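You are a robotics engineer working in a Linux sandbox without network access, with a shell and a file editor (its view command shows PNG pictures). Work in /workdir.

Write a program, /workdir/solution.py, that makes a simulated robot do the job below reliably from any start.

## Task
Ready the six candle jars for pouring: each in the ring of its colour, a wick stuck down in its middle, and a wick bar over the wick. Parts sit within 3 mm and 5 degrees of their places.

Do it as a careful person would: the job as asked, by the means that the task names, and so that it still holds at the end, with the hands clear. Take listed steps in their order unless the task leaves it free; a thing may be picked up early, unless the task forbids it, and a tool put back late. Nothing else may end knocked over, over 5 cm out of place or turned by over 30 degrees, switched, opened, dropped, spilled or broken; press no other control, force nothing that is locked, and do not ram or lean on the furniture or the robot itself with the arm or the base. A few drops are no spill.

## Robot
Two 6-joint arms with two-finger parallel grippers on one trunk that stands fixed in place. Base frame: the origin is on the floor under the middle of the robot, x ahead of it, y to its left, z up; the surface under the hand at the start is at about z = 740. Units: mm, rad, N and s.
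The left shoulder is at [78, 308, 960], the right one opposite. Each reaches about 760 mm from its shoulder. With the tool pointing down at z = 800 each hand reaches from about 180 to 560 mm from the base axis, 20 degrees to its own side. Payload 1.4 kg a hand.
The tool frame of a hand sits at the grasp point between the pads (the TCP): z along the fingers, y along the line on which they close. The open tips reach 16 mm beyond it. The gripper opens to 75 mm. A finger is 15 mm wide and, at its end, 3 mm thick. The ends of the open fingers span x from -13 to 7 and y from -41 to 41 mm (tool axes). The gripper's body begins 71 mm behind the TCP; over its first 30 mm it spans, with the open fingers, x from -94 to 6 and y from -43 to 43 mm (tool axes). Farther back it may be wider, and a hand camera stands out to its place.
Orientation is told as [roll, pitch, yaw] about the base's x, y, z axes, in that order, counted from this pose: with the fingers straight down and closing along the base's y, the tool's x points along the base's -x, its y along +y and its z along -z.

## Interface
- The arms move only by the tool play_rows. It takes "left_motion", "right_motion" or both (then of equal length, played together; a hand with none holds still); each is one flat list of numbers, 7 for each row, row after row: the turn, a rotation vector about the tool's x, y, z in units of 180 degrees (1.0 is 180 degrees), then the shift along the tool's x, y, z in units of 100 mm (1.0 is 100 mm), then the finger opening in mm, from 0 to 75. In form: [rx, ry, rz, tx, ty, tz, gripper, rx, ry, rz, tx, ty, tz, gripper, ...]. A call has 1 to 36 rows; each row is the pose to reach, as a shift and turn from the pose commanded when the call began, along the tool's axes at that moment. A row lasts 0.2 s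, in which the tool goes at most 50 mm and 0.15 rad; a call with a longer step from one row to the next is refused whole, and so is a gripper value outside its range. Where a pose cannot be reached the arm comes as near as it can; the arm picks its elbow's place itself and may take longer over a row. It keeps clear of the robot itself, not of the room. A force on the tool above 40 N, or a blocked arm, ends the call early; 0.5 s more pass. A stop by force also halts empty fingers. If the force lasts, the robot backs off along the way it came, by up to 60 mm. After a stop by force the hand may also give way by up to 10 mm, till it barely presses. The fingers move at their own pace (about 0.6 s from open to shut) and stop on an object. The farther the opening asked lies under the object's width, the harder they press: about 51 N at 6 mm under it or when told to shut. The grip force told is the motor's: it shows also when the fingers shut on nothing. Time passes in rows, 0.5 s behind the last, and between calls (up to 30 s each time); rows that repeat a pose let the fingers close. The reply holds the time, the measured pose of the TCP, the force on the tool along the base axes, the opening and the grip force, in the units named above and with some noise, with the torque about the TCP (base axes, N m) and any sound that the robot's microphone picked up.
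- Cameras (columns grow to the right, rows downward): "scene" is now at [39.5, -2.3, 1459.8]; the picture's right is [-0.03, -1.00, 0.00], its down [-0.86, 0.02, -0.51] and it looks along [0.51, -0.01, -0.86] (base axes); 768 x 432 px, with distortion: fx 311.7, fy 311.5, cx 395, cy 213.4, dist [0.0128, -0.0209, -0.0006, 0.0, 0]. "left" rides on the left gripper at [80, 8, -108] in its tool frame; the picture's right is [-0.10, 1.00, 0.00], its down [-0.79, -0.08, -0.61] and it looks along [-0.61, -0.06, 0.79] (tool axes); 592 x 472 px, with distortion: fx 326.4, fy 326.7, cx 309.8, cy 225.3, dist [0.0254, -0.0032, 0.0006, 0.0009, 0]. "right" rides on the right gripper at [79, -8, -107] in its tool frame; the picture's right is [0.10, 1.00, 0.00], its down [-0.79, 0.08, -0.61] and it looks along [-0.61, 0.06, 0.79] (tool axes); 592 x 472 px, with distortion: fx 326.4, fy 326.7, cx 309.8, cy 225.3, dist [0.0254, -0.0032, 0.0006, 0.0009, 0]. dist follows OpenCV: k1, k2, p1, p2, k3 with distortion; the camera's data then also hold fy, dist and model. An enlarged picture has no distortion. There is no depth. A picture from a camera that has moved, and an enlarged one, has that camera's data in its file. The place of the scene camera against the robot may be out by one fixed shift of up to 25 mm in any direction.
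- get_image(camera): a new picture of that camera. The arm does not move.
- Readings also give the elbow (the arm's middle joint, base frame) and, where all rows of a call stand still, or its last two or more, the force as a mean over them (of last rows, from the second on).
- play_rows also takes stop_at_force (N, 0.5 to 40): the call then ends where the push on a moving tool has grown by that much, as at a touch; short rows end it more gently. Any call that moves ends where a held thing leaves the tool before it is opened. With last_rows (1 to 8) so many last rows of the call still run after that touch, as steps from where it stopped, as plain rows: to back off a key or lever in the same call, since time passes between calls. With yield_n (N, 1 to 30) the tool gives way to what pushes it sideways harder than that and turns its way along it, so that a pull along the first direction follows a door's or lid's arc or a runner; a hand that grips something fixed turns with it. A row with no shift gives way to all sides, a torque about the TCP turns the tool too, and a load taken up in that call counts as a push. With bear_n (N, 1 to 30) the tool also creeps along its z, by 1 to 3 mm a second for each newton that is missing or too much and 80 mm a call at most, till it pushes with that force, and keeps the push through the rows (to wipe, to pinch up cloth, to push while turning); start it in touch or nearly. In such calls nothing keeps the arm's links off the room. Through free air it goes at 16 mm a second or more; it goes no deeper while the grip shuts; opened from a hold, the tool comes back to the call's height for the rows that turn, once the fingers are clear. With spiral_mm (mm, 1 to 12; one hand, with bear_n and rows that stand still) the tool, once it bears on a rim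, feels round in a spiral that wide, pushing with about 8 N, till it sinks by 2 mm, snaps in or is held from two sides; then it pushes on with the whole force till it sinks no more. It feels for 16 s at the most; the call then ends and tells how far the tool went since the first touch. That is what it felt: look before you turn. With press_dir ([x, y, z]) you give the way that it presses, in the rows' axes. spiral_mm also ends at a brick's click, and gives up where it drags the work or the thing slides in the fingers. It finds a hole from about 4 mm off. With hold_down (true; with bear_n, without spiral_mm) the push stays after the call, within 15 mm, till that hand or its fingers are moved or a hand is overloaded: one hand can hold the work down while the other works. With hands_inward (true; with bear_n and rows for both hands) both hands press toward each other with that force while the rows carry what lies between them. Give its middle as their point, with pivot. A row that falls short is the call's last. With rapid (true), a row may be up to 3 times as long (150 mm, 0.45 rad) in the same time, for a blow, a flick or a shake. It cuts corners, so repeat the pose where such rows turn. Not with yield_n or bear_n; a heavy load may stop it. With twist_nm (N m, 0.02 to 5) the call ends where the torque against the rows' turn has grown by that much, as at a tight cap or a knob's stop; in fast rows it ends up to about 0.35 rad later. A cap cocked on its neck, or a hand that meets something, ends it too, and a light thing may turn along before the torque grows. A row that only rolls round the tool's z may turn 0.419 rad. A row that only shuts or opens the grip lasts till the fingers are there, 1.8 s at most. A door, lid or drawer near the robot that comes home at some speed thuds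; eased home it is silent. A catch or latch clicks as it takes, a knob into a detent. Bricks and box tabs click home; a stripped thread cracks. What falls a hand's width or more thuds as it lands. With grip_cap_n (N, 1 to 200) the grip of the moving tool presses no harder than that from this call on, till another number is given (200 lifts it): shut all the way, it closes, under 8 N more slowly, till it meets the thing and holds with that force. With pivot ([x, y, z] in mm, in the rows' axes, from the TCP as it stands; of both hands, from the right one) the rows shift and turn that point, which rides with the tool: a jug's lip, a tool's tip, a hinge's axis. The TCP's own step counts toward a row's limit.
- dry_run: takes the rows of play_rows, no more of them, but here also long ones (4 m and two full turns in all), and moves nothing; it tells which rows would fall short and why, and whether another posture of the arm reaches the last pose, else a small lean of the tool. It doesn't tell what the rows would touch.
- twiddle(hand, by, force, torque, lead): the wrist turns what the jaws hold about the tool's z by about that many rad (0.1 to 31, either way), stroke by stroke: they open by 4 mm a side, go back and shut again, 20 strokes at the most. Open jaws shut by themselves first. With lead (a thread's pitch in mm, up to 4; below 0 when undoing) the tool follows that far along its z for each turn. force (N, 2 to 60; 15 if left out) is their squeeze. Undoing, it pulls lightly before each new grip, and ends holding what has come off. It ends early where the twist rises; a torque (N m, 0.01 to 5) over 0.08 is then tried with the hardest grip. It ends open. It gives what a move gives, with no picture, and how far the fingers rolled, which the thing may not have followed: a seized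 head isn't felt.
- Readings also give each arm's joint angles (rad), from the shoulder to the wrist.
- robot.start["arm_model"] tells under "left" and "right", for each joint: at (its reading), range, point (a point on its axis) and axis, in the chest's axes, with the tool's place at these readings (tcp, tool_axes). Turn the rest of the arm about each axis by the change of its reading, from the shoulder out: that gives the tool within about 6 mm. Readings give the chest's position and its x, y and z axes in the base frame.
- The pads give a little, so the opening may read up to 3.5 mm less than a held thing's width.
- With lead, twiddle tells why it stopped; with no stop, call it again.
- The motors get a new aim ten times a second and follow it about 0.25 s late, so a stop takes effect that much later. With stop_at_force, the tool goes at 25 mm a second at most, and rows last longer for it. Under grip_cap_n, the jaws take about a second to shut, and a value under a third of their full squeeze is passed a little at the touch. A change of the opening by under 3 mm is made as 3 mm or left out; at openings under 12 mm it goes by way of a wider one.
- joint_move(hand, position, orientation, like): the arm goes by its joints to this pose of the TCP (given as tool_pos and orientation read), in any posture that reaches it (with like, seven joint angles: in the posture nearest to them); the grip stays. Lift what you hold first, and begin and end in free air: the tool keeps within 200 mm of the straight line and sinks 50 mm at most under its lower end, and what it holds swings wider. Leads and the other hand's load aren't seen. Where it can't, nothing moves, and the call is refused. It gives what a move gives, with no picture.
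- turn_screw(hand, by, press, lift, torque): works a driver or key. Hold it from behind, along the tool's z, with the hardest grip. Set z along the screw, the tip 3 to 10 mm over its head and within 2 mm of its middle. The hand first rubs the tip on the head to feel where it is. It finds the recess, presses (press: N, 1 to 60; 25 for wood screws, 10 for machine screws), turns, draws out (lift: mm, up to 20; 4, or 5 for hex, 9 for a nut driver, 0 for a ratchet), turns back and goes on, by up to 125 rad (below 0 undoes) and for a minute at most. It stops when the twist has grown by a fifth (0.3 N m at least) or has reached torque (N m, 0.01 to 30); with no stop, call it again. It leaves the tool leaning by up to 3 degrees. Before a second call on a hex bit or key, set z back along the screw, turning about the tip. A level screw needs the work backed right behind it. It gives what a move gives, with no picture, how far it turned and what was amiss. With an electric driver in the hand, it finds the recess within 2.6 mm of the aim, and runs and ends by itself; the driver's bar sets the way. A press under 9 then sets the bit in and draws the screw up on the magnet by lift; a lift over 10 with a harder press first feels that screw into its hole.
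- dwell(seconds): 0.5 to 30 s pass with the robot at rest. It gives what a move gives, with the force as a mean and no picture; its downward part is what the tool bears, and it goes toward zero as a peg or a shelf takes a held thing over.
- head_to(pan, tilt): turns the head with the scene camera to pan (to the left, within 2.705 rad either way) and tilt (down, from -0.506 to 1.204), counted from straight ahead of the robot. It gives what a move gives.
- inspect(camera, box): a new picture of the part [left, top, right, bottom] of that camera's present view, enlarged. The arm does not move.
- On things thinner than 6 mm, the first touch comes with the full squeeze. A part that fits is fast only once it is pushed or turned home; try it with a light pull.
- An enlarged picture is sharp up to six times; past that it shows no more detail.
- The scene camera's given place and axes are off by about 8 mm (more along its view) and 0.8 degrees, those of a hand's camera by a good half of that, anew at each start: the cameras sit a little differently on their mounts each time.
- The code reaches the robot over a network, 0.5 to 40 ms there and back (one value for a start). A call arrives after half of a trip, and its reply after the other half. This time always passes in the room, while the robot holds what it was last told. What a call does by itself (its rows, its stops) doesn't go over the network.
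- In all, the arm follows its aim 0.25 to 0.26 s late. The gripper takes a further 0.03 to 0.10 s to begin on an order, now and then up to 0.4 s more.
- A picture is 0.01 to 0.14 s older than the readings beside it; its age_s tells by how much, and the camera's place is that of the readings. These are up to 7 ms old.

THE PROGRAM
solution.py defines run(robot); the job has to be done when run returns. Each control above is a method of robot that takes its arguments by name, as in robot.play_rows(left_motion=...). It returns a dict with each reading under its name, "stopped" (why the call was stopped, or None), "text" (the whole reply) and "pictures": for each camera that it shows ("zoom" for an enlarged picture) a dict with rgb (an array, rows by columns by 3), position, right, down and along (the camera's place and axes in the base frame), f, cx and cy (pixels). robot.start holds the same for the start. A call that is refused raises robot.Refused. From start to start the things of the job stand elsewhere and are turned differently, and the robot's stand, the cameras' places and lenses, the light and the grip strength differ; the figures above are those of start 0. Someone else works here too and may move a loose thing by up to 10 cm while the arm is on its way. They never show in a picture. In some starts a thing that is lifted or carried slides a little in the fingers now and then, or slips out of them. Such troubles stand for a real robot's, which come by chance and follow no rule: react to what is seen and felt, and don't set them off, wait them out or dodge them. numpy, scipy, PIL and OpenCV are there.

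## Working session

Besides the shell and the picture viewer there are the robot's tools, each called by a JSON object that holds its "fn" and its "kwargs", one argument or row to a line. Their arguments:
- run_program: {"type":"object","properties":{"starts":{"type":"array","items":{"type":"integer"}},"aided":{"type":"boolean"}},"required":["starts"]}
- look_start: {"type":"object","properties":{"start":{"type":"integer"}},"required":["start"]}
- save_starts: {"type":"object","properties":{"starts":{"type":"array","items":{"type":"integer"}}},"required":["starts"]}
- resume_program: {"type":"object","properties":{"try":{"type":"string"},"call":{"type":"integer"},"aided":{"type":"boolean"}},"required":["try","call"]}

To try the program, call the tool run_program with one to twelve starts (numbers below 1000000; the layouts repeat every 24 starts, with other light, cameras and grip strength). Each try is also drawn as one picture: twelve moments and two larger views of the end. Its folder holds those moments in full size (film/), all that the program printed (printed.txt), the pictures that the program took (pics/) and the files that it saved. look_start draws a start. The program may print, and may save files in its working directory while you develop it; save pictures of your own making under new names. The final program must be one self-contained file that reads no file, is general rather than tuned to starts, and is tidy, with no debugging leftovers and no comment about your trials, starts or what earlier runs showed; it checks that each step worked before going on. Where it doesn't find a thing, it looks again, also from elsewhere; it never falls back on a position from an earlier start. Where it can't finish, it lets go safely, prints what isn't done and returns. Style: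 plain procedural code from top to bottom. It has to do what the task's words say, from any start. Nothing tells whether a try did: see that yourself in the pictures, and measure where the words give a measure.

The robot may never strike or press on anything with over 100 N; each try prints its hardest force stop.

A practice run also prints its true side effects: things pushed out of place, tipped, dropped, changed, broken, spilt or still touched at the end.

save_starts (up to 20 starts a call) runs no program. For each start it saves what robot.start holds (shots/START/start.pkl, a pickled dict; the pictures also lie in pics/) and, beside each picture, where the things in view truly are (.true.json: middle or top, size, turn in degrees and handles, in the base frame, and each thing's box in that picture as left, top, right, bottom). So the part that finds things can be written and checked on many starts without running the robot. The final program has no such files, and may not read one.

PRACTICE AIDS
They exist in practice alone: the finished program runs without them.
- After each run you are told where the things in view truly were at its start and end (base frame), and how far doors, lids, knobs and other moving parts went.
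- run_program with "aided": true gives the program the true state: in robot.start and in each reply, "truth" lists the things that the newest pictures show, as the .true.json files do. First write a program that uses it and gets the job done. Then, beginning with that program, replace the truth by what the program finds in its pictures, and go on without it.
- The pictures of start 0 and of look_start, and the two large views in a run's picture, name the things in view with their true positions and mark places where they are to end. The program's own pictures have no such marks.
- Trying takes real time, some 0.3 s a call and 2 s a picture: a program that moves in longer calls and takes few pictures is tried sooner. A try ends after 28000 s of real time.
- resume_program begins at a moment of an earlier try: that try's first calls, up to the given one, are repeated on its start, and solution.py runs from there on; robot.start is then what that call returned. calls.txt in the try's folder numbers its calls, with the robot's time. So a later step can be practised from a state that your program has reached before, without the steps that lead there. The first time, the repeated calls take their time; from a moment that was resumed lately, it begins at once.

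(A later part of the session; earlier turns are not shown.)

```bash
cd /workdir && cat src/f_plan.py src/g_hands.py
```

```text
# ---------------------------------------------------------------- planning
# A hold tells how a hand has a part: how far the fingers are tilted, and for a bar how far off its
# middle they are. A stance is a pose of the tool for picking up or setting down with such a hold.

TILTS = np.array([5, 15, 25, 33, 40, 46, 51, 56, 62]) * DEG
GRIP_HEIGHT = {"jar": 42.0, "wick": 70.0, "bar": 19.5}
THICKNESS = {"jar": 2 * JAR_FLANK[1], "wick": 2 * WICK_RADIUS, "bar": 2 * BAR_HALF[1]}
PICK_OPENING = {"jar": OPEN, "wick": 28.0, "bar": 38.0}
RELEASE_OPENING = {"jar": 68.0, "wick": 16.0, "bar": 27.0}
PICK_LIFT = {"jar": 48.0, "wick": 42.0, "bar": 42.0}
PLACE_LIFT = {"jar": 45.0, "wick": 64.0, "bar": 44.0}
DETOUR = {"jar": 15.0, "wick": 60.0, "bar": 15.0}
SEAT_ROOM = {"jar": 36.0, "wick": 28.0, "bar": 42.0}
SAFE_GAP = 14.0


def is_done(scene, kind, ring):
    return any(thing.ring == ring and thing.good for thing in of_kind(scene, kind))


def room(scene):
    """The fixed obstacles. Beyond the things of the job there may be walls, so that counts as blocked."""
    y = [thing.pose[1, 3] for thing in scene.things]
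    left, right = max(y + [330]) + 120, min(y + [-330]) - 120
    far = max([thing.pose[0, 3] for thing in scene.things] + [760]) + 65
    walls = [column(pose([500, side, 0]), TALL, (500, 100)) for side in (left + 100, right - 100)]
    return floors(scene) + scene.poster + walls + [column(pose([far + 100, 0, 0]), TALL, (100, 1000))]


def obstacles(scene, without=None):
    return room(scene) + [c for thing in scene.things if thing is not without for c in columns_of(thing.kind, thing.pose)]


def elbow_bend(q):
    return q[2] - STRAIGHT


def strain(q):
    """How awkward a posture is: a nearly straight arm and a bent wrist make the tool unsteady."""
    return max(0.0, 42 - elbow_bend(q) / DEG) ** 2 / 50 + (q[4] / 0.6) ** 2 + (q[5] / 1.3) ** 2


def stance_cost(arm, tool, lift, widths, columns):
    """The cost of coming straight down to this pose with the fingers at these widths; infinite if that won't do."""
    q, above = joints_for(arm, tool), joints_for(arm, shifted(tool, lift * EZ))
    if not (within_limits(q, 0.1) and within_limits(above, 0.1)):
        return np.inf
    body = apply(tool, hand_skin(arm.hand, widths[0])[1])
    body_gap = min(clearance(columns, body), body[:, 2].min() - TABLE)
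    if body_gap < 5:
        return np.inf
    finger_gap = min(clearance(columns, apply(tool, hand_skin(arm.hand, width)[0]), 10.0) for width in widths)
    if finger_gap < 2.5:
        return np.inf
    return (strain(q) + strain(above)) / 2 + (20 - body_gap) ** 2 / 16 + (10 - finger_gap) ** 2 / 10


def ways_round(arm, kind, T, purpose):
    """The ways in which the hand can stand at a part: offset along it, yaw, roll, and what that costs."""
    outward = heading(T[:3, 3] - shoulder(arm.hand))
    if kind != "bar":
        return [(0, outward + swing * DEG, 0, 0) for swing in (0, 15, -15, 30, -30, 50, -50, 70, -70, 90, -90)]
    along = outward + wrap(heading(T[:3, 0]) - outward, np.pi)
    if purpose == "turn":
        return [(0, along + askew * DEG, 0, 0) for askew in (55, -55, 40, -40, 25, -25)]
    ends = (along, along - np.copysign(np.pi, along - outward))
    if purpose == "pick":
        return [(offset, yaw, 0, (offset / 12) ** 2) for offset in (4, 12, 20) for yaw in ends]
    return [(offset, yaw, np.copysign(roll, wrap(outward - yaw)) * DEG, (roll / 3.5) ** 2)
            for offset in (4, 12, 20) for yaw in ends for roll in (0, 4, 7, 10, 12, 14)]


def stances(arm, kind, T, purpose, columns, setbacks):
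    """For each hold, the best stance in which this arm can pick, place or turn a part at T."""
    lift = (PLACE_LIFT if purpose == "place" else PICK_LIFT)[kind]
    opening = {"pick": PICK_OPENING[kind], "place": RELEASE_OPENING[kind], "turn": OPEN}[purpose]
    best = {}
    for offset, yaw, roll, extra in ways_round(arm, kind, T, purpose):
        for tilt in TILTS:
            part = pose(T[:3, 3], rz(yaw) @ rx(roll))
            tool = part @ pose([-offset, 0, GRIP_HEIGHT[kind]], tool_axes(0, tilt))
            tried = sum(np.abs(tool - other)[:3, 3].max() < 12 and np.abs(tool - other)[:3, :3].max() < 0.2 for other in setbacks)
            hold, least = (arm.hand, tilt, offset), extra + (tilt / 0.5) ** 2 + 6 * tried
            bound = best[hold].cost if hold in best else np.inf
            if least + strain(joints_for(arm, tool)) < bound:
                cost = least + stance_cost(arm, tool, lift, (opening, THICKNESS[kind]), columns)
                if cost < bound:
                    best[hold] = SimpleNamespace(arm=arm, part=part, tool=tool, lift=lift, opening=opening, cost=cost)
    return best


def all_stances(scene, kind, T, purpose, without):
    columns = np.array(obstacles(scene, without))
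    return {hold: stance for arm in scene.arms
            for hold, stance in stances(arm, kind, T, purpose, columns, scene.setbacks).items()}


def cheapest(options):
    return min(filter(None, options), key=lambda option: option.cost, default=None)


def carry(thing, picks, places, ring=None, extra=0.0):
    """The best way to take a thing from one of these stances to another with the same hold."""
    return cheapest(SimpleNamespace(thing=thing, pick=picks[hold], place=places[hold], ring=ring,
                                    cost=picks[hold].cost + places[hold].cost + extra) for hold in picks if hold in places)


def free_spots(scene, thing):
    """Places on the bare table, with room around them, that both arms reach well."""
    places = grid((270, -200), (440, 201), 20.0, TABLE)
    gaps = plan_distances(obstacles(scene, thing), places).min(0)
    order = np.argsort(np.linalg.norm(places[:, :2] - [350, 0], axis=1) - 3 * np.minimum(gaps, 80))
    spots = []
    for place in places[order][gaps[order] > 45]:
        if all(np.linalg.norm(place - other) > 70 for other in spots):
            spots.append(place)
    return [pose(place) for place in spots[:4]]


def carry_by_stages(scene, thing, picks, places):
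    """The first half of a carry that sets the thing down on the way, to take it anew."""
    options = []
    for spot in free_spots(scene, thing):
        there = all_stances(scene, thing.kind, spot, "pick", thing)
        onward = carry(thing, there, places)
        options.append(onward and carry(thing, picks, there, extra=onward.cost + DETOUR[thing.kind]))
    return cheapest(options)


def pinch_round(scene, thing):
    """Fingers that close askew on a bar turn it their way; that brings one that lies crosswise within reach."""
    stance = cheapest(all_stances(scene, "bar", thing.pose, "turn", thing).values())
    return stance and SimpleNamespace(thing=thing, pick=stance, place=None, ring=None, cost=stance.cost + 40)


def in_the_way(scene, kind, ring):
    """The uppermost thing that is on or near a seat, other than the parts that belong under it."""
    centre, below = seat(scene, kind, ring)[None, :3, 3], KINDS[:KINDS.index(kind)]
    things = [thing for thing in scene.things if not (thing.ring == ring and thing.kind in below)
              and plan_distances(columns_of(thing.kind, thing.pose), centre).min() < SEAT_ROOM[kind]]
    return max(things, key=lambda thing: KINDS.index(thing.kind), default=None)


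def clear_away(scene, thing):
    picks = all_stances(scene, thing.kind, thing.pose, "pick", thing)
    return cheapest(carry(thing, picks, all_stances(scene, thing.kind, spot, "pick", thing)) for spot in free_spots(scene, thing))


def move_to(scene, kind, ring, things, picks):
    """The best move toward seating one of these things, which can be picked from these stances, at a ring."""
    there = in_the_way(scene, kind, ring)
    if there and (there.kind != kind or ring not in there.rings):
        return clear_away(scene, there)
    places = all_stances(scene, kind, seat(scene, kind, ring), "place", there)
    suited = [(thing, stances) for thing, stances in zip(things, picks)
              if thing is there or (not there and thing.ring is None and ring in thing.rings)]
    move = cheapest(carry(thing, stances, places, ring) for thing, stances in suited)
    if places and (move is None or move.cost > 30):
        nearest = sorted((pair for pair in suited if pair[1]), key=lambda pair: cheapest(pair[1].values()).cost)[:1]
        move = cheapest([move] + [carry_by_stages(scene, thing, stances, places) for thing, stances in nearest])
    if places and kind == "bar" and (move is None or move.cost > 60):
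        move = cheapest([move] + [pinch_round(scene, thing) for thing, _ in suited if thing.ring is None])
    return move


def next_move(scene, kind):
    """The best move toward seating one more part of this kind, the far row first; None if there is none."""
    below = KINDS[:KINDS.index(kind)]
    rings = [ring for ring in range(len(RINGS))
             if not is_done(scene, kind, ring) and all(is_done(scene, other, ring) for other in below)]
    things = [thing for thing in of_kind(scene, kind) if rings and not thing.good]
    picks = [all_stances(scene, kind, thing.pose, "pick", thing) for thing in things]
    return next(filter(None, (move_to(scene, kind, ring, things, picks) for ring in rings)), None)


def raised(q, angle):
    """The posture with the shoulder raised, and the wrist keeping the tool's tilt as far as it can."""
    return np.clip(q + [0, -angle, 0, angle, 0, 0], Q_MIN, Q_MAX - 0.02)


def route(arm, goal, columns, load=np.zeros((0, 3))):
    """A joint path to goal, no higher than it must be to keep the hand and its load clear."""
    points, options = np.vstack([*hand_skin(arm.hand, arm.grip), load]), []

    def gaps(a, b):
        count = int(np.abs(b - a).max() / 0.02) + 2
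        for q in np.linspace(a, b, count):
            placed = apply(tool_pose(arm, q), points)
            yield min(clearance(columns, placed, SAFE_GAP), placed[:, 2].min() - TABLE)

    ends = [next(gaps(q, q)) for q in (arm.q, goal)]
    for height in np.arange(0, 330, 25):
        tops = [raised(q, max(0.0, TABLE + 50 + height - tool_pose(arm, q)[2, 3]) / 400) for q in (arm.q, goal)]
        path = [arm.q, *tops, goal]
        needs = (ends[0] - 2, SAFE_GAP, ends[1] - 2)
        short = 0.0
        for a, b, need in zip(path, path[1:], needs):
            short = max(short, need - min(gaps(a, b)))
        options.append((short, height, path[1:]))
        if short <= 0:
            break
    return min(options, key=lambda option: option[:2])[2]


# ---------------------------------------------------------------- picking up and setting down
# While a part is held, arm.hold is its pose in the tool's axes.

TCP = np.zeros(3)
PRESS = 10.0


def travel(scene, arm, goal, load=None):
    """Takes the hand, with the thing that it holds, to a posture in free air."""
    points = apply(arm.hold, part_skin(load.kind)) if load else np.zeros((0, 3))
    follow(arm, [[q] for q in route(arm, goal, np.array(obstacles(scene, load)), points)])


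def park(scene, arm):
    if np.abs(arm.q - parked(arm)).max() > 0.1:
        travel(scene, arm, parked(arm))
        synchronise(arm)


def slide(arm, tool, pace=0.5, free=True):
    follow(arm, [straight(arm, tool_pose(arm), tool)], pace, free)


def rise(arm, height):
    slide(arm, shifted(tool_pose(arm), height * EZ), free=False)


def held_pose(arm):
    return tool_pose(arm) @ arm.hold


def holds(arm, kind):
    return THICKNESS[kind] - 4.5 < arm.width < THICKNESS[kind] + 3 and arm.width > 0.8


def check_grip(arm, kind):
    if not holds(arm, kind):
        raise Trouble("the fingers do not hold the %s" % kind)


def hover_over(scene, stance):
    """Takes the open hand to a stance's height above it, and gives the view from there."""
    stance.arm.grip = stance.opening
    travel(scene, stance.arm, joints_for(stance.arm, shifted(stance.tool, stance.lift * EZ)))
    return look(stance.arm)


def reach_for(scene, thing, stance):
    """Brings the open fingers round a thing, and moves the stance to where the thing is found."""
    arm, kind = stance.arm, thing.kind
    view = hover_over(scene, stance)
    if thing.ring is None:
        spread = leeway((3, 3, 0.7), (0, 0, 3 * DEG * (kind == "bar")))
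        seen = recognise(scene, view, kind, thing.pose, spread, in_front(view, scene.things, thing.pose))
        note("pick", view, kind, thing.pose, seen and seen.pose, seen and seen.support)  # DEV
        if seen is None:
            scene.misses.append(thing.pose)
            raise Trouble("the %s is not where it was" % kind)
        change, thing.pose = seen.pose @ inv(thing.pose), seen.pose
        stance.tool, stance.part = change @ stance.tool, change @ stance.part
    slide(arm, shifted(stance.tool, 7 * EZ))
    aim(arm, TCP, stance.tool[:3, 3], 1.0)
    sink(arm, TCP, stance.tool[2, 3])
    miss = tool_pose(arm)[:3, 3] - stance.tool[:3, 3]
    note("reached", None, miss)  # DEV
    if miss[2] > 3:
        sink(arm, TCP, stance.tool[2, 3])
    if tool_pose(arm)[2, 3] > stance.tool[2, 3] + 5:
        raise Trouble("the fingers do not get down to the %s" % kind)


def pick_up(scene, thing, stance):
    arm = stance.arm
    reach_for(scene, thing, stance)
    set_grip(arm, 0)
    check_grip(arm, thing.kind)
    offset = apply(inv(tool_pose(arm)), stance.part[:3, 3])
    note("grip", None, thing.kind, offset, arm.width)  # DEV
    arm.hold = pose(offset * [1, 0, 1], (inv(stance.tool) @ stance.part)[:3, :3])
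    thing.ring = thing.good = None
    rise(arm, stance.lift)
    check_grip(arm, thing.kind)


def pinch(scene, thing, stance):
    """Closes the fingers on a bar and opens them again, which turns it their way."""
    reach_for(scene, thing, stance)
    set_grip(stance.arm, 0)
    note("pinch", None, stance.arm.width)  # DEV
    thing.pose = stance.part
    let_go(stance.arm, stance.arm.width + 15, stance.lift)


def let_go(arm, opening, lift):
    set_grip(arm, min(opening, OPEN))
    arm.hold = None
    rise(arm, lift)


def see_load(arm, kind, inside=None):
    """Takes a picture and corrects the hold by it; the part may have slid and swung between the pads."""
    check_grip(arm, kind)
    view = look(arm)
    T, hidden = view.tool @ arm.hold, inside and jar_wall(view, inside.pose)
    swing = np.r_[np.cross(view.tool[:3, 1], view.tool[:3, :3] @ arm.hold[:3, 3]), view.tool[:3, 1]]
    fits = []
    for slip in (0.2,) if inside else (1.0, 4.0):
        spread = np.c_[leeway((slip, 1.2, slip), (0.7 * DEG, 0, 0.7 * DEG), view.tool[:3, :3]), swing * 1.2 * slip * DEG]
        fits.append(fit(view, kind, T, spread, hidden))
        note("held", view, kind, T, fits[-1].pose, fits[-1].support, fits[-1].count)  # DEV
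    seen = fits[-1] if fits[-1].support > fits[0].support + 0.07 else fits[0]
    if seen.support > 0.45:
        arm.hold = inv(view.tool) @ seen.pose
    elif not inside:
        raise Trouble("the %s is not seen in the hand" % kind)
    view.masked |= cover(view, [apply(view.tool @ arm.hold, piece) for piece in PIECES[kind]])
    return view


def goal_for(scene, view, kind, ring):
    goal = see_goal(scene, view, kind, ring)
    if goal is None:
        raise Trouble("the jar is not seen in its ring")
    return goal[:3, 3]


def bring(arm, stance, place, pace=0.5):
    """Takes the held part straight to a place, turned as planned."""
    slide(arm, pose(place, stance.part[:3, :3]) @ inv(arm.hold), pace)


def carry_over(scene, thing, stance, aside=0.0):
    part = shifted(stance.part, stance.lift * EZ + aside)
    travel(scene, stance.arm, joints_for(stance.arm, part @ inv(stance.arm.hold)), thing)


def lower(arm, goal, depth, tolerance):
    """Lowers the held part's foot through goal and on by depth, and gives how far above goal it ends."""
    foot = arm.hold[:3, 3]
    miss = aim(arm, foot, goal, tolerance)
    note("aimed", None, miss, held_pose(arm)[:3, 3] - goal)  # DEV
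    sink(arm, foot, goal[2] - depth)
    note("sunk", None, held_pose(arm)[:3, 3] - goal, lean(held_pose(arm)) / DEG)  # DEV
    return held_pose(arm)[2, 3] - goal[2]


def set_down(scene, thing, stance):
    """Sets the held thing down on the table or the card."""
    arm = stance.arm
    carry_over(scene, thing, stance)
    bring(arm, stance, stance.part[:3, 3] + 8 * EZ)
    lower(arm, stance.part[:3, 3], 1.5, 2.0)
    thing.pose = stance.part
    let_go(arm, RELEASE_OPENING[thing.kind], stance.lift)


def place_jar(scene, stance, ring):
    arm = stance.arm
    goal = goal_for(scene, see_load(arm, "jar"), "jar", ring)
    for _ in range(3):
        bring(arm, stance, goal + (POCKET_DEPTH + 8) * EZ)
        goal = goal_for(scene, see_load(arm, "jar"), "jar", ring)
        lower(arm, goal + (POCKET_DEPTH - 2) * EZ, 2.0, 0.7)
        glide(arm, arm.hold[:3, 3], goal - 1.5 * EZ)
        note("down", None, held_pose(arm)[:3, 3] - goal, lean(held_pose(arm)) / DEG)  # DEV
        if held_pose(arm)[2, 3] < goal[2] + POCKET_DEPTH / 2:
            return
    raise Trouble("the jar does not go into its ring")


def press(arm, point, force):
    """Pushes straight down through a point that rests on something, then eases off; tells whether it got there."""
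    pushing, felt = arm.q + arm.bias, 0.0
    for _ in range(3):
        pushing = pushing + point_rates(arm, point).T @ ((felt - force) * EZ) / 1000 / STIFFNESS
        play(arm, list(np.linspace(arm.command, pushing, 7)[1:]) + [pushing] * 5)
        felt = max(0.0, arm.force[2])
        note("press", None, held_pose(arm)[:3, 3], arm.force)  # DEV
        if felt > 0.75 * force:
            break
    play(arm, np.linspace(pushing, pushing + 0.85 * (arm.q + arm.bias - pushing), 5)[1:])
    note("eased", None, held_pose(arm)[:3, 3], arm.force)  # DEV
    return felt > 0.75 * force


def place_wick(scene, stance, ring):
    arm = stance.arm
    goal = goal_for(scene, see_load(arm, "wick"), "wick", ring)
    bring(arm, stance, goal + 8 * EZ)
    goal = goal_for(scene, see_load(arm, "wick", seated(scene, "jar", ring)), "wick", ring)
    lower(arm, goal, 2.0, 0.5)
    for _ in range(3):
        if np.linalg.norm(held_pose(arm)[:2, 3] - goal[:2]) > 1.2:
            glide(arm, arm.hold[:3, 3], goal + 6 * EZ)
            lower(arm, goal, 2.0, 0.5)
    if not press(arm, arm.hold[:3, 3], PRESS):
        raise Trouble("the wick was not pressed down")


def place_bar(scene, stance, ring):
    arm = stance.arm
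    view = see_load(arm, "bar")
    goal, wick = goal_for(scene, view, "bar", ring), measure(scene, view, "wick", ring)
    if wick is None:
        seated(scene, "wick", ring).good = None
        raise Trouble("the wick is not seen in its jar")
    tip = apply(wick.pose, WICK_HEIGHT * EZ) + goal - seat(scene, "bar", ring)[:3, 3] - goal_shift(scene, "bar", ring)
    slot = BAR_HEIGHT / 2 * (stance.part[:3, 2] * [1, 1, 0])
    bring(arm, stance, tip - slot + 7 * EZ)
    lower(arm, tip - slot / 2, 5.0, 0.7)
    bring(arm, stance, goal - slot + 10 * EZ, 0.25)
    if held_pose(arm)[2, 3] > goal[2] + 20:
        raise Trouble("the bar does not go over the wick")
    goal = goal_for(scene, see_load(arm, "bar"), "bar", ring)
    lower(arm, goal - slot / 3 + 3 * EZ, 3.0, 0.6)


def check_seat(scene, view, thing):
    """Settles by a view from the hand whether a part sits well, sits amiss, or is not at its seat at all."""
    seen = measure(scene, view, thing.kind, thing.ring) or measure(scene, view, thing.kind, thing.ring, STRAY_LEEWAY)
    thing.looks += 1
    if seen is None:
        if thing.looks >= MOST_LOOKS:
            scene.misses.append(thing.pose)
            lost = KINDS[KINDS.index(thing.kind):]
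            scene.things = [other for other in scene.things if other.ring != thing.ring or other.kind not in lost]
        raise Trouble("the %s is not seen at its place" % thing.kind)
    note("CHECK", None, thing.kind, thing.ring, seen.misfit)  # DEV
    tries = scene.tries[thing.kind, thing.ring]
    thing.pose, thing.good = seen.pose, seen.misfit < min(0.9, 0.5 + 0.1 * tries)


def place(scene, thing, stance, ring):
    """Seats the held thing and looks whether it sits well."""
    arm, kind = stance.arm, thing.kind
    nearer = -np.sign(stance.part[0, 1]) * stance.part[:3, 1]
    carry_over(scene, thing, stance, 20 * nearer * (kind == "bar"))
    {"jar": place_jar, "wick": place_wick, "bar": place_bar}[kind](scene, stance, ring)
    thing.pose, thing.ring, thing.good, thing.looks = seat(scene, kind, ring), ring, None, 0
    scene.tries[kind, ring] += 1
    let_go(arm, stance.opening, stance.lift)
    check_seat(scene, look(arm), thing)
```

```bash
cd /workdir && cat src/h_job.py; cat devtools.py devrun.py; cat dev.py; ls; ls runs
```

```text
# ---------------------------------------------------------------- the job

MOST_ROUNDS = 70
MOST_SEARCHES = 3


def set_up(scene):
    """Gets the arms out of the way, finds the board, and calibrates both arms against it."""
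    for arm in scene.arms:
        synchronise(arm)
        follow(arm, [[parked(arm)]])
    find_board(scene)
    scene.poster = find_poster(scene)
    for arm in scene.arms:
        calibrate_arm(arm, scene.board)


def report(trouble):
    print("Setback: %s." % trouble)
    note("SETBACK", None, str(trouble))  # DEV


def back_off(scene, move):
    """After a setback: puts what the hand still holds back where it was, or else just clears away."""
    arm, thing = move.pick.arm, move.thing
    try:
        if arm.hold is not None and holds(arm, thing.kind):
            rise(arm, max(5.0, BOARD_TOP + WICK_HEIGHT + 8 - held_pose(arm)[2, 3]))
            set_down(scene, thing, move.pick)
            thing.ring = move.source
            return
    except Trouble as trouble:
        report(trouble)
    let_go(arm, arm.width + 14, 45.0)


def make_move(scene, move):
    note("MOVE", None, move.thing.kind, move.thing.pose, move.ring, move.pick.arm.hand, move.cost, move.pick.tool, move.place and move.place.tool)  # DEV
    stance, move.source = move.pick, move.thing.ring
    try:
        if move.place is None:
            pinch(scene, move.thing, stance)
            return
        pick_up(scene, move.thing, stance)
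        stance = move.place
        if move.ring is None:
            set_down(scene, move.thing, stance)
        else:
            place(scene, move.thing, stance, move.ring)
    except Trouble as trouble:
        report(trouble)
        scene.setbacks.append(stance.tool)
        back_off(scene, move)


def look_at_seat(scene, thing):
    """Checks a seated part that is in doubt with a hand's camera, each time from another side."""
    top = stack(scene, thing.ring)[-1]
    stance = cheapest(all_stances(scene, top.kind, top.pose, "place", top).values())
    note("DOUBT", None, thing.kind, thing.ring)  # DEV
    if stance is None:
        thing.good = False
        return
    scene.setbacks.append(stance.tool)
    check_seat(scene, hover_over(scene, stance), thing)


def other_views(scene):
    """More views of the table: its outskirts from the scene camera, then all of it from the hands."""
    for x in (300, 720):
        for y in (520, 0, -520):
            yield zoom_on_table(scene, x, y, (220, 280))
    for arm in scene.arms:
        for yaw, reach in ((35, 250), (35, 430), (0, 430), (0, 250), (-40, 250), (-40, 430)):
            R = rz(SIDE[arm.hand] * yaw * DEG)
            tool = pose(shoulder(arm.hand) + R @ [reach, 0, -50], R @ tool_axes(0, 5 * DEG))
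            if stance_cost(arm, tool, 0, [arm.grip], obstacles(scene)) < np.inf:
                travel(scene, arm, joints_for(arm, tool))
                yield look(arm)
        park(scene, arm)


def search_for(scene, kind):
    """Looks from elsewhere for the parts of a kind that the survey has missed."""
    scene.tries[kind] += 1
    for view in other_views(scene):
        note("SEARCH", view, kind)  # DEV
        add_loose(scene, [(view, candidates(scene, view, kind))], kind)
        if not is_short(scene, kind):
            break
    for arm in scene.arms:
        park(scene, arm)


def choose_move(scene):
    """Jars come first, then wicks, then bars."""
    for kind in KINDS:
        move = next_move(scene, kind)
        if move is None and is_short(scene, kind) and scene.tries[kind] < MOST_SEARCHES:
            search_for(scene, kind)
            move = next_move(scene, kind)
        if move:
            return move
    return None


def one_round(scene):
    """Looks the table over and does the next thing; tells whether there was anything to do."""
    for arm in scene.arms:
        park(scene, arm)
    survey(scene)
    note("SURVEY", None, [sum(t.ring is None for t in of_kind(scene, k)) for k in KINDS], "%.0f s" % time.process_time())  # DEV
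    LOG.append(("things", pickle.dumps([scene.things, scene.board, scene.cards, scene.poster, [a.calibration for a in scene.arms]])))  # DEV
    doubtful = [thing for ring in range(len(RINGS)) for thing in stack(scene, ring) if thing.good is None]
    if doubtful:
        look_at_seat(scene, doubtful[0])
        return True
    move = choose_move(scene)
    if move:
        make_move(scene, move)
    return move is not None


def run(robot):
    scene = SimpleNamespace(robot=robot, arms=[make_arm(robot, hand) for hand in SIDE], things=[], cards=[],
                            setbacks=[], misses=[], tries=Counter())
    SCENES.append(scene)  # DEV
    try:
        set_up(scene)
    except Trouble as trouble:
        print("Nothing is done: %s." % trouble)
        return
    for _ in range(MOST_ROUNDS):
        try:
            if not one_round(scene):
                break
        except Trouble as trouble:
            report(trouble)
    for kind in KINDS:
        for ring in range(len(RINGS)):
            if not is_done(scene, kind, ring):
                print("Not done: the %s of ring %d." % (kind, ring + 1))
def brief(x):
    if isinstance(x, np.ndarray) and x.shape == (4, 4): return '%s/%.1f/%.1f' % (x[:3, 3].round(1), heading(x[:3, 0]) / DEG, lean(x) / DEG)
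    if isinstance(x, (float, np.floating)): return '%.2f' % x
    return str(x)
VIEWS = []
def pack(picture):
    p = dict(picture); p['rgb'] = cv2.imencode('.jpg', np.asarray(p['rgb']), [cv2.IMWRITE_JPEG_QUALITY, 96, cv2.IMWRITE_JPEG_SAMPLING_FACTOR, cv2.IMWRITE_JPEG_SAMPLING_FACTOR_444])[1]
    return p
def log_view(view, entry):
    view.number = len(VIEWS); VIEWS.append(0); LOG.append(entry)
NOTES_FILE = 'notes.txt'
def note(what, view, *values):
    number = getattr(view, 'number', None)
    LOG.append(('note', what, number, values))
    now = next((e[2] for e in reversed(LOG) if e[0] == 'play'), 0)
    print('%6.1f' % now, what, '#%d' % number if number is not None else '', *map(brief, values), file=open(NOTES_FILE, 'a'))
def save_log():
    pickle.dump(LOG, open('log.pkl', 'wb'))
SCENES = []
plain_run = run
def final_truth(robot, scene):
    found = {}
    for ring in RINGS[[0, 2, 3, 5]]:
        pixels = project(scene.overview, apply(scene.board, block((40, 40), 0, 85) + ring))
        box = [int(v) for v in (*pixels.min(0), *pixels.max(0))]
        for t in robot.inspect(camera="scene", box=box).get("truth") or []:
            found[t["name"], tuple(t["centre"])] = t
    return list(found.values())
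def run(robot):
    cv2.setNumThreads(1)
    try:
        plain_run(robot)
    except Exception:
        import traceback; print(traceback.format_exc()[-700:])
    try:
        LOG.append(("start truth", robot.start.get("truth")))
        if robot.start.get("truth"):
            LOG.append(("end truth", final_truth(robot, SCENES[0])))
    finally:
        save_log()
import glob,json,pickle,time,sys,os
def source(): return ''.join(open(f).read() for f in sorted(glob.glob('/workdir/src/[a-z]_*.py')))
exec(compile(source(),'sol','exec'))
np.set_printoptions(precision=2,suppress=True,linewidth=190)
def loadpic(path):
    p=json.load(open(path+'.json')); p['rgb']=cv2.imread(path+'.png')[:,:,::-1].copy(); return p
def draw(view,items,scale=2,crop=None,raw=None):
    im=(view.rgb if raw is None else raw).clip(0,255).astype(np.uint8)[:,:,::-1].copy()
    im[view.masked>0]=im[view.masked>0]//2+np.uint8([60,0,0])
    im=cv2.resize(im,None,fx=scale,fy=scale,interpolation=cv2.INTER_CUBIC); allp=[]
    for it in items:
        kind,T=it[:2]; hid=view.masked if len(it)<3 or it[2] is None else view.masked|it[2]
        l,t=visible_outline(view,kind,T,hid)
        if not len(l): continue
        px,n=image_outline(view,apply(T,l),t@T[:3,:3].T); o=edge_offsets(view,px,n,1.5); allp.append(px)
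        for p,k in zip((px+.5)*scale-.5,o): cv2.circle(im,tuple(int(v*16) for v in p),20,(0,255,0) if abs(k)<1 else (0,0,255),-1,cv2.LINE_AA,4)
    if crop and allp:
        a=np.vstack(allp); lo=np.maximum(0,(a.min(0)-crop)*scale).astype(int); hi=((a.max(0)+crop)*scale).astype(int); im=im[lo[1]:hi[1],lo[0]:hi[0]]
    return im
def sheet(ims,out,cols,w,h=None):
    h=h or int(w*.8); cells=[]
    for im in ims:
        lab=None
        if isinstance(im,tuple): im,lab=im
        s=min(w/im.shape[1],h/im.shape[0]); m=cv2.resize(im,None,fx=s,fy=s,interpolation=cv2.INTER_AREA)[:h,:w]
        c=np.zeros((h,w,3),np.uint8); c[:m.shape[0],:m.shape[1]]=m
        if lab: cv2.putText(c,lab,(3,14),0,.5,(0,0,0),3); cv2.putText(c,lab,(3,14),0,.5,(0,255,255),1)
        cells.append(c)
    while len(cells)%cols: cells.append(np.zeros((h,w,3),np.uint8))
    cv2.imwrite(out,np.vstack([np.hstack(cells[i:i+cols]) for i in range(0,len(cells),cols)]))
LOG=[]
def truth(start):
    T={}
    for k in (start%24,start%24+24):
        for f in glob.glob(f'/workdir/shots/{k}/pics/*.true.json'):
            for t in json.load(open(f))['things']: T[(t['name'],tuple(t['centre']))]=t
    return list(T.values())

exec(open('/workdir/devtools.py').read())
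NOTES_FILE='/dev/null'
def load(run):
    return pickle.load(open(glob.glob(f'/workdir/runs/{run}*/log.pkl' if not os.path.exists(f'/workdir/runs/{run}') else f'/workdir/runs/{run}/log.pkl')[0],'rb'))
def unpack(p):
    return dict(p,rgb=cv2.imdecode(p['rgb'],1))
def views_of(L): return [e for e in L if e[0] in ('look','scene')]
def get_view(e):
    if e[0]=='scene':
        p=unpack(e[1]); v=make_view(p); v.camera=e[2]
    else:
        p=unpack(e[2]); v=make_view(p); v.camera,v.tool=e[4],e[5]; v.masked=cover(v,[apply(v.tool,x) for x in hand_pieces(e[1],e[6])[:3]])
    v.raw=p['rgb']; return v
def pictures(L,ids,crop=None,scale=2,marks=True):
    V=views_of(L); ims=[]
    for i in ids:
        v=get_view(V[i]); items=[(e[3][0],e[3][2]) for e in L if e[0]=='note' and e[2]==i and len(e[3])>2 and e[3][2] is not None]
        if not marks: v.masked[:]=0; items=[]
        im=draw(v,items,scale,crop,raw=v.raw); ims.append((im[::-1,::-1] if V[i][0]=='look' else im,str(i)))
    return ims
def show(run,ids,cols=3,w=520,h=None,crop=None,out='v/a.png',**k):
    sheet(pictures(load(run),ids,crop,**k),out,cols,w,h)

def things_at(L,t):
    now=0; best=None
    for e in L:
        if e[0]=='play': now=e[2]
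        if e[0]=='things' and now<=t+0.5: best=e
    return pickle.loads(best[1])
def scene_at(L,t):
    th,board,cards,poster,cals=things_at(L,t)
    arms=[SimpleNamespace(hand=h,calibration=c,slack=0.0,q=None,grip=75.0,hold=None) for h,c in zip(SIDE,cals)]
    for a in arms: a.q=parked(a)
    return SimpleNamespace(things=th,board=board,cards=cards,poster=poster,arms=arms,setbacks=[],misses=[],tries=Counter())
def list_things(L,t,kind=None):
    for x in things_at(L,t)[0]:
        if kind in (None,x.kind): print(x.kind,brief(x.pose),x.ring,x.good,'m%.1f s%.2f'%(x.merit,getattr(x,'support',0)))
def truth_track(L,name,near,r=150):
    now=0; last=None
    for e in L:
        if e[0]=='play': now=e[2]
        if e[0]=='look' and e[7]:
            for t in e[7]:
                if name in t['name'] and t.get('tilt',0)>3: print(now,t['centre'],t['tilt'])
acc.py
an1.py
an2.py
an3.py
base.py
build.py
dev.py
devrun.py
devtools.py
ed.py
exp1.py
exp2.py
exp3.py
exp4.py
exp5.py
exp6.py
exp7.py
exp8.py
exp9.py
kin.py
lint.py
mont.py
pics
runs
shots
solution.py
src
src_019
start0
summ.py
t0.py
t1.py
t10.py
t11.py
t12.py
t13.py
t14.py
t15.py
t16.py
t17.py
t18.py
t19.py
t2.py
t3.py
t4.py
t5.py
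t6.py
t7.py
t8.py
t9.py
tools.py
v
002_start1
004_start0
005_start0
006_start0
006_start24
007_start0
008_start3
009_start3
010_start0
010_start1
010_start2
010_start3
011_start0
011_start2
012_start1
012_start13
012_start2
013_start0
014_start0
014_start1
015_start0
016_start3
017_start3
018_start3
019_start0
019_start1
019_start3
020_start2
020_start20
020_start25
020_start27
020_start4
020_start6
```

View /workdir/start0/pics/000_scene.png

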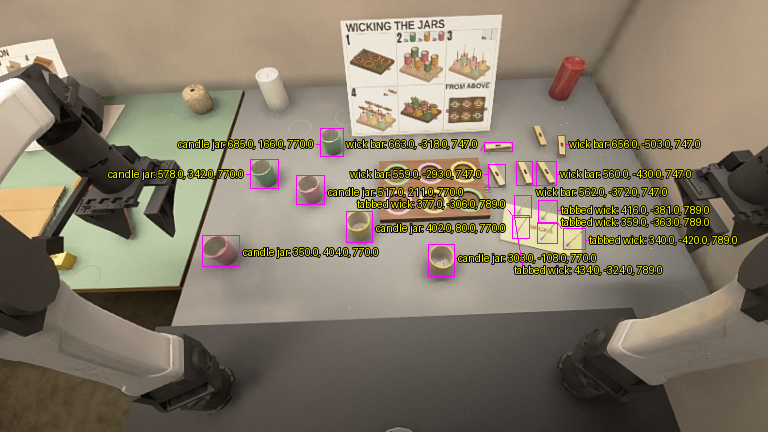

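```bash
cd /workdir && cat summ.py acc.py; python3 summ.py 020_start4 | cut -c1-260 | tail -50; cat runs/020_start4/printed.txt; nproc; free -g
```

```text
import sys,pickle,glob,numpy as np
DEG=np.pi/180
def summary(run,lo=0,hi=1e9,bad=False):
    L=pickle.load(open(f'/workdir/runs/{run}/log.pkl','rb')); t=0; out=[]; cur=None; nv=0; last=None
    for e in L:
        if e[0]=='play': t=e[2]
        if e[0] in('look','scene'):
            nv+=1
            if e[0]=='look' and cur is not None: cur[2].append(nv-1)
        if e[0]!='note': continue
        w,v=e[1],e[3]
        if w=='SURVEY': sv=''.join(map(str,v[0])); cur=None
        elif w=='MOVE':
            tl=lambda T: '%d'%round(180-np.arccos(np.clip(T[2,2],-1,1))/DEG) if T is not None else '-'
            cur=[t,'%s %s(%d,%d)>%s %s c%d t%s'%(sv,v[0],v[1][0,3],v[1][1,3],v[2] if v[2] is not None else '(%d,%d)'%tuple(v[6][:2,3]) if v[6] is not None else 'pinch',v[3][0],v[4],tl(v[6] if v[6] is not None else v[5])),[],'']; out.append(cur)
        elif w=='DOUBT': cur=[t,'%s doubt %s %s'%(sv,v[0],v[1]),[],'']; out.append(cur)
        elif w=='SEARCH':
            if not out or not out[-1][1].startswith('search'): out.append([t,'search '+v[0],[],''])
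            out[-1][2].append(e[2])
        elif w=='CHECK' and cur: cur[3]+=' %s%.2f'%('' if v[0] in cur[1] else v[0],v[2])
        elif w=='SETBACK' and out: out[-1][3]+=' !'+v[0][:48]
    print('==',run)
    for t,a,vs,r in out:
        if lo<=t<=hi: print('%4d'%t,a,'#%d-%d'%(vs[0],vs[-1]) if vs else '',r)
if __name__=='__main__': summary(sys.argv[1],*map(float,sys.argv[2:]))
from dev import *
NAME={'candle jar':'jar','tabbed wick':'wick','wick bar':'bar'}
def final(L):
    E=[e for e in L if e[0]=='end truth']
    if not E: return None
    board=things_at(L,1e9)[1]; R=apply(board,RINGS); T=E[0][1]; out={}
    J=np.array([t['centre'][:2] for t in T if t['name']=='candle jar' and t['centre'][2]==782 or t['centre'][2]==783])
    best=min(((np.sum(np.minimum(4,np.linalg.norm(J[:,None]-(R[:,:2]+j-r),axis=2).min(1))),tuple(j-r)) for j in J for r in R[:,:2] if np.linalg.norm(j-r)<45))
    off=np.array(best[1]); D=J[:,None]-(R[:,:2]+off); near=np.linalg.norm(D,axis=2)<5
    C=(J[np.where(near)[0]]-(RINGS[np.where(near)[1],:2])).mean(0); R=RINGS[:,:2]+C
    for t in T:
        d=np.array(t['centre'][:2])-R; k=np.argmin(np.linalg.norm(d,axis=1))
        if np.linalg.norm(d[k])<15: out[NAME[t['name']],k]=np.r_[d[k],t['centre'][2]-{'jar':782,'wick':802,'bar':815}[NAME[t['name']]],wrap((t['yaw']-90)*DEG,np.pi)/DEG*(t['name']=='wick bar'),t['tilt']]
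    return out
def measures(L):
    V=views_of(L); M={}
    for e in L:
        if e[0]=='note' and e[1]=='MOVE' and e[3][2] is not None: M[e[3][0],e[3][2]]=dict(hand=[],scene=[],late=[])
        if e[0]=='note' and e[1]=='measure' and (e[3][0],e[3][1]) in M:
            k,r=e[3][:2]; m=M[k,r]; src='scene' if V[e[2]][0]=='scene' else 'hand'
            if src=='scene' and k=='wick' and ('bar',r) in M: src='late'
            m[src].append(np.r_[e[3][3],e[3][4],e[3][5]])
    return M
if __name__=='__main__':
    rows={}
    for run in sorted(x.split('/')[1] for a in sys.argv[1:] for x in glob.glob('runs/%s_*/log.pkl'%a)):
        L=load(run); F=final(L); M=measures(L)
        if not F: continue
        s=''
        for k in KINDS:
            v=[(r,F[k,r]) for r in range(6) if (k,r) in F]
            rel=[np.linalg.norm(f[:2]-F['jar',r][:2]) for r,f in v if ('jar',r) in F]
            if v: s+=' %s n%d abs%.1f rel%.1f z%d turn%d tilt%d |'%(k,len(v),max(np.linalg.norm(f[:2]) for r,f in v),max(rel),max(abs(f[2]) for r,f in v),max(abs(f[3]) for r,f in v),max(f[4] for r,f in v))
            for r,f in v:
                rows.setdefault((k,'true'),[]).append(f[:2])
                for src in ('hand','scene','late'):
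                    m=M.get((k,r),{}).get(src)
                    if m: rows.setdefault((k,src),[]).append((m[0] if src=='hand' else np.median(m,0))[:2]-f[:2])
        print(run,s)
    for k in sorted(rows):
        a=np.array(rows[k]); print(k,len(a),'mean',a.mean(0),'sd',a.std(0),'max',np.sort(np.linalg.norm(a,axis=1))[-3:])
== 020_start4
  85 666 jar(514,326)>0 l c3 t40 #25-28  0.26
 123 566 jar(640,363)>1 l c7 t51 #32-35  0.27
 160 466 jar(411,101)>2 r c2 t33 #39-42  0.11
 196 366 jar(739,352)>3 l c6 t51 #46-49  0.19
 232 266 jar(499,192)>4 l c2 t33 #53-56  0.23
 268 166 jar(686,192)>5 l c5 t46 #60-63  0.67
 307 066 jar(530,-169)>5 r c0 t15 #67-70  0.17
 339 066 wick(370,-240)>0 l c4 t40 #74-77  0.33
 381 056 wick(430,-240)>1 r c4 t40 #81-84  0.53
 426 046 wick(430,-300)>2 r c3 t33 #88-91  0.88
 464 036 wick(627,-169)>2 r c5 t33 #95-95  !the fingers do not hold the wick
 486 036 wick(627,-169)>2 r c6 t40 #99-102  0.93
 522 036 wick(621,-170)>2 r c4 t40 #106-109  0.33
 558 036 wick(429,-359)>3 r c2 t33 #113-116  0.46
 598 026 wick(370,-300)>4 r c1 t25 #120-123  0.38
 638 016 wick(370,-360)>5 r c0 t15 #127-130  0.11
 677 006 bar(530,-389)>(386,-60) r c49 t5 #134-134 
 705 006 bar(388,-59)>0 l c34 t51 #138-141  0.42
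 746 005 bar(556,-491)>1 r c34 t52 #145-148  1.07
 788 004 bar(569,-312)>3 r c9 t40 #152-155  0.40
 830 003 bar(645,-405)>4 r c6 t33 #159-162  0.22
 871 002 bar(727,-508)>5 r c36 t56 #166-167  !the bar is not seen in the hand
 914 002 bar(728,-508)>5 r c43 t56 #171-172  !the bar is not seen in the hand
 952 002 bar(726,-508)>5 r c48 t56 #176-177  !the bar is not seen in the hand
 993 002 bar(718,-255)>pinch r c43 t51 #181-181 
1017 002 bar(716,-255)>5 r c11 t51 #185-187  !the bar is not seen in the hand
1065 002 bar(718,-254)>5 r c17 t51 #191-194  0.26
Setback: the fingers do not hold the wick.
Setback: the bar is not seen in the hand.
Setback: the bar is not seen in the hand.
Setback: the bar is not seen in the hand.
Setback: the bar is not seen in the hand.
Not done: the bar of ring 2.
Not done: the bar of ring 3.
2
               total        used        free      shared  buff/cache   available
Mem:               3           0           3           0           0           3
Swap:              0           0           0
```

```bash
cd /workdir && awk '$1>=420 && $1<=560' runs/020_start4/notes.txt | grep -v " seat \| board " | grep -v "measure #.* jar" | cut -c1-200 | head -70
```

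```text
 421.6 measure #84 wick 1 None [-1.82  0.26  0.  ] 0.00 0.00
 421.6 CHECK  wick 1 0.53
 426.7 measure #85 wick 0 None [ 0.2  -0.69  0.  ] 0.00 0.00
 426.7 measure #85 wick 1 None [-0.79  0.69  0.  ] 0.00 0.00
 426.7 SURVEY  [0, 4, 6] 66 s
 426.7 MOVE  wick [ 430.5 -300.6  745. ]/0.0/0.0 2 right 3.32 [ 430.5 -300.6  815. ]/179.9/147.0 [ 624.6 -170.6  828. ]/-167.1/147.0
 433.0 pick #88 wick [ 430.5 -300.6  745. ]/0.0/0.0 [ 430.3 -299.8  744.4]/0.0/0.0 0.94
 438.3 reached  [ 0.21 -0.39  0.52]
 439.4 grip  wick [37.69  0.38 59.48] 1.50
 444.4 held #89 wick [ 626.4 -171.   826. ]/12.8/0.3 [ 626.7 -170.5  826.5]/12.8/0.7 0.90 60
 444.4 held #89 wick [ 626.4 -171.   826. ]/12.8/0.3 [ 625.8 -170.8  827.3]/12.8/0.5 0.90 60
 447.4 held #90 wick [ 627.2 -171.7  770.6]/12.8/0.8 [ 627.  -171.1  770.6]/12.8/0.7 0.90 20
 451.0 aimed  0.39 [3.05 0.9  8.79]
 452.3 sunk  [-0.59 -0.23  1.49] 0.21
 455.0 press  [ 621.37 -172.06  756.18] [-2.7 -1.1  8.9]
 456.3 eased  [ 623.33 -171.15  758.32] [6.7 1.7 3.8]
 459.2 measure #91 wick 2 None [2.7  0.72 0.  ] 0.00 0.00
 459.2 CHECK  wick 2 0.88
 464.5 measure #92 wick 0 None [ 0.19 -0.7   0.  ] 0.00 0.00
 464.5 measure #92 wick 1 None [-0.79  0.69  0.  ] 0.00 0.00
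 464.5 measure #92 wick 2 None [-2.11 -0.57  0.  ] 0.00 0.00
 464.5 SURVEY  [0, 3, 6] 71 s
 464.5 MOVE  wick [ 627.3 -169.9  758. ]/89.2/0.0 2 right 5.02 [ 627.3 -169.9  828. ]/-167.1/147.0 [ 624.6 -170.6  828. ]/-167.1/147.0
 477.4 reached  [2.32 0.69 3.35]
 479.2 SETBACK  the fingers do not hold the wick
 486.2 measure #96 wick 0 None [ 0.2  -0.69  0.  ] 0.00 0.00
 486.2 measure #96 wick 1 None [-0.79  0.69  0.  ] 0.00 0.00
 486.2 measure #96 wick 2 None [-2.17 -0.27  0.  ] 0.00 0.00
 486.2 SURVEY  [0, 3, 6] 74 s
 486.2 MOVE  wick [ 627.3 -169.9  758. ]/89.2/0.0 2 right 6.16 [ 627.3 -169.9  828. ]/-152.1/140.0 [ 624.6 -170.6  828. ]/177.9/140.0
 498.4 reached  [ 0.53 -0.68 -0.42]
 499.5 grip  wick [42.04  0.38 53.01] 1.70
 503.7 held #100 wick [ 628.9 -174.   823.8]/-2.3/0.5 [ 626.9 -172.6  823. ]/-2.3/0.4 0.77 60
 503.7 held #100 wick [ 628.9 -174.   823.8]/-2.3/0.5 [ 624.5 -172.4  824.9]/-2.3/1.0 0.80 60
 506.6 held #101 wick [ 624.7 -172.2  766.8]/-2.3/0.1 [ 624.7 -172.   766.8]/-2.3/0.1 0.67 12
 508.8 aimed  0.22 [ 3.36  1.06 10.54]
 510.1 sunk  [ 0.58  0.34 -0.85] 0.51
 512.9 press  [ 622.6  -169.58  754.6 ] [-2.1 -1.2  9.5]
 514.2 eased  [ 624.31 -169.09  756.61] [-7.9 -2.4  1.4]
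 517.1 measure #102 wick 2 None [-2.63  0.19  0.  ] 0.00 0.00
 517.1 CHECK  wick 2 0.93
 522.4 measure #103 wick 0 None [ 0.2 -0.7  0. ] 0.00 0.00
 522.4 measure #103 wick 1 None [-0.8  0.7  0. ] 0.00 0.00
 522.4 measure #103 wick 2 None [-2.72  0.1   0.  ] 0.00 0.00
 522.4 SURVEY  [0, 3, 6] 79 s
 522.4 MOVE  wick [ 622.  -170.4  758. ]/89.2/0.0 2 right 4.60 [ 622.  -170.4  828. ]/178.0/140.0 [ 624.6 -170.6  828. ]/177.9/140.0
 535.2 reached  [-0.91  0.03 -1.28]
 536.3 grip  wick [43.34 -0.15 53.33] 1.50
 539.7 held #107 wick [ 626.1 -170.6  823.9]/-2.0/0.1 [ 626.2 -169.7  824.3]/-2.0/0.5 0.80 60
 539.7 held #107 wick [ 626.1 -170.6  823.9]/-2.0/0.1 [ 625.2 -169.7  825. ]/-2.0/0.4 0.80 60
 542.6 held #108 wick [ 625.3 -171.4  765. ]/-2.2/0.1 [ 625.3 -171.5  765. ]/-2.2/0.1 0.58 12
 544.8 aimed  1.03 [2.71 1.28 7.76]
 546.1 sunk  [0.71 0.84 0.41] 0.38
 548.9 press  [ 622.14 -170.85  755.91] [-4.9 -1.2 12. ]
 550.2 eased  [ 624.18 -170.54  757.93] [-11.4  -3.5   1.7]
 553.0 measure #109 wick 2 None [-0.82  0.23  0.  ] 0.00 0.00
 553.0 CHECK  wick 2 0.33
 558.1 measure #110 wick 0 None [ 0.19 -0.69  0.  ] 0.00 0.00
 558.1 measure #110 wick 1 None [-0.79  0.69  0.  ] 0.00 0.00
 558.1 measure #110 wick 2 None [-0.31  0.14  0.  ] 0.00 0.00
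 558.1 SURVEY  [0, 3, 6] 84 s
 558.1 MOVE  wick [ 429.4 -359.7  745. ]/0.0/0.0 3 right 2.83 [ 429.4 -359.7  815. ]/170.8/147.0 [535.1  14.7 828. ]/-146.5/147.0
```

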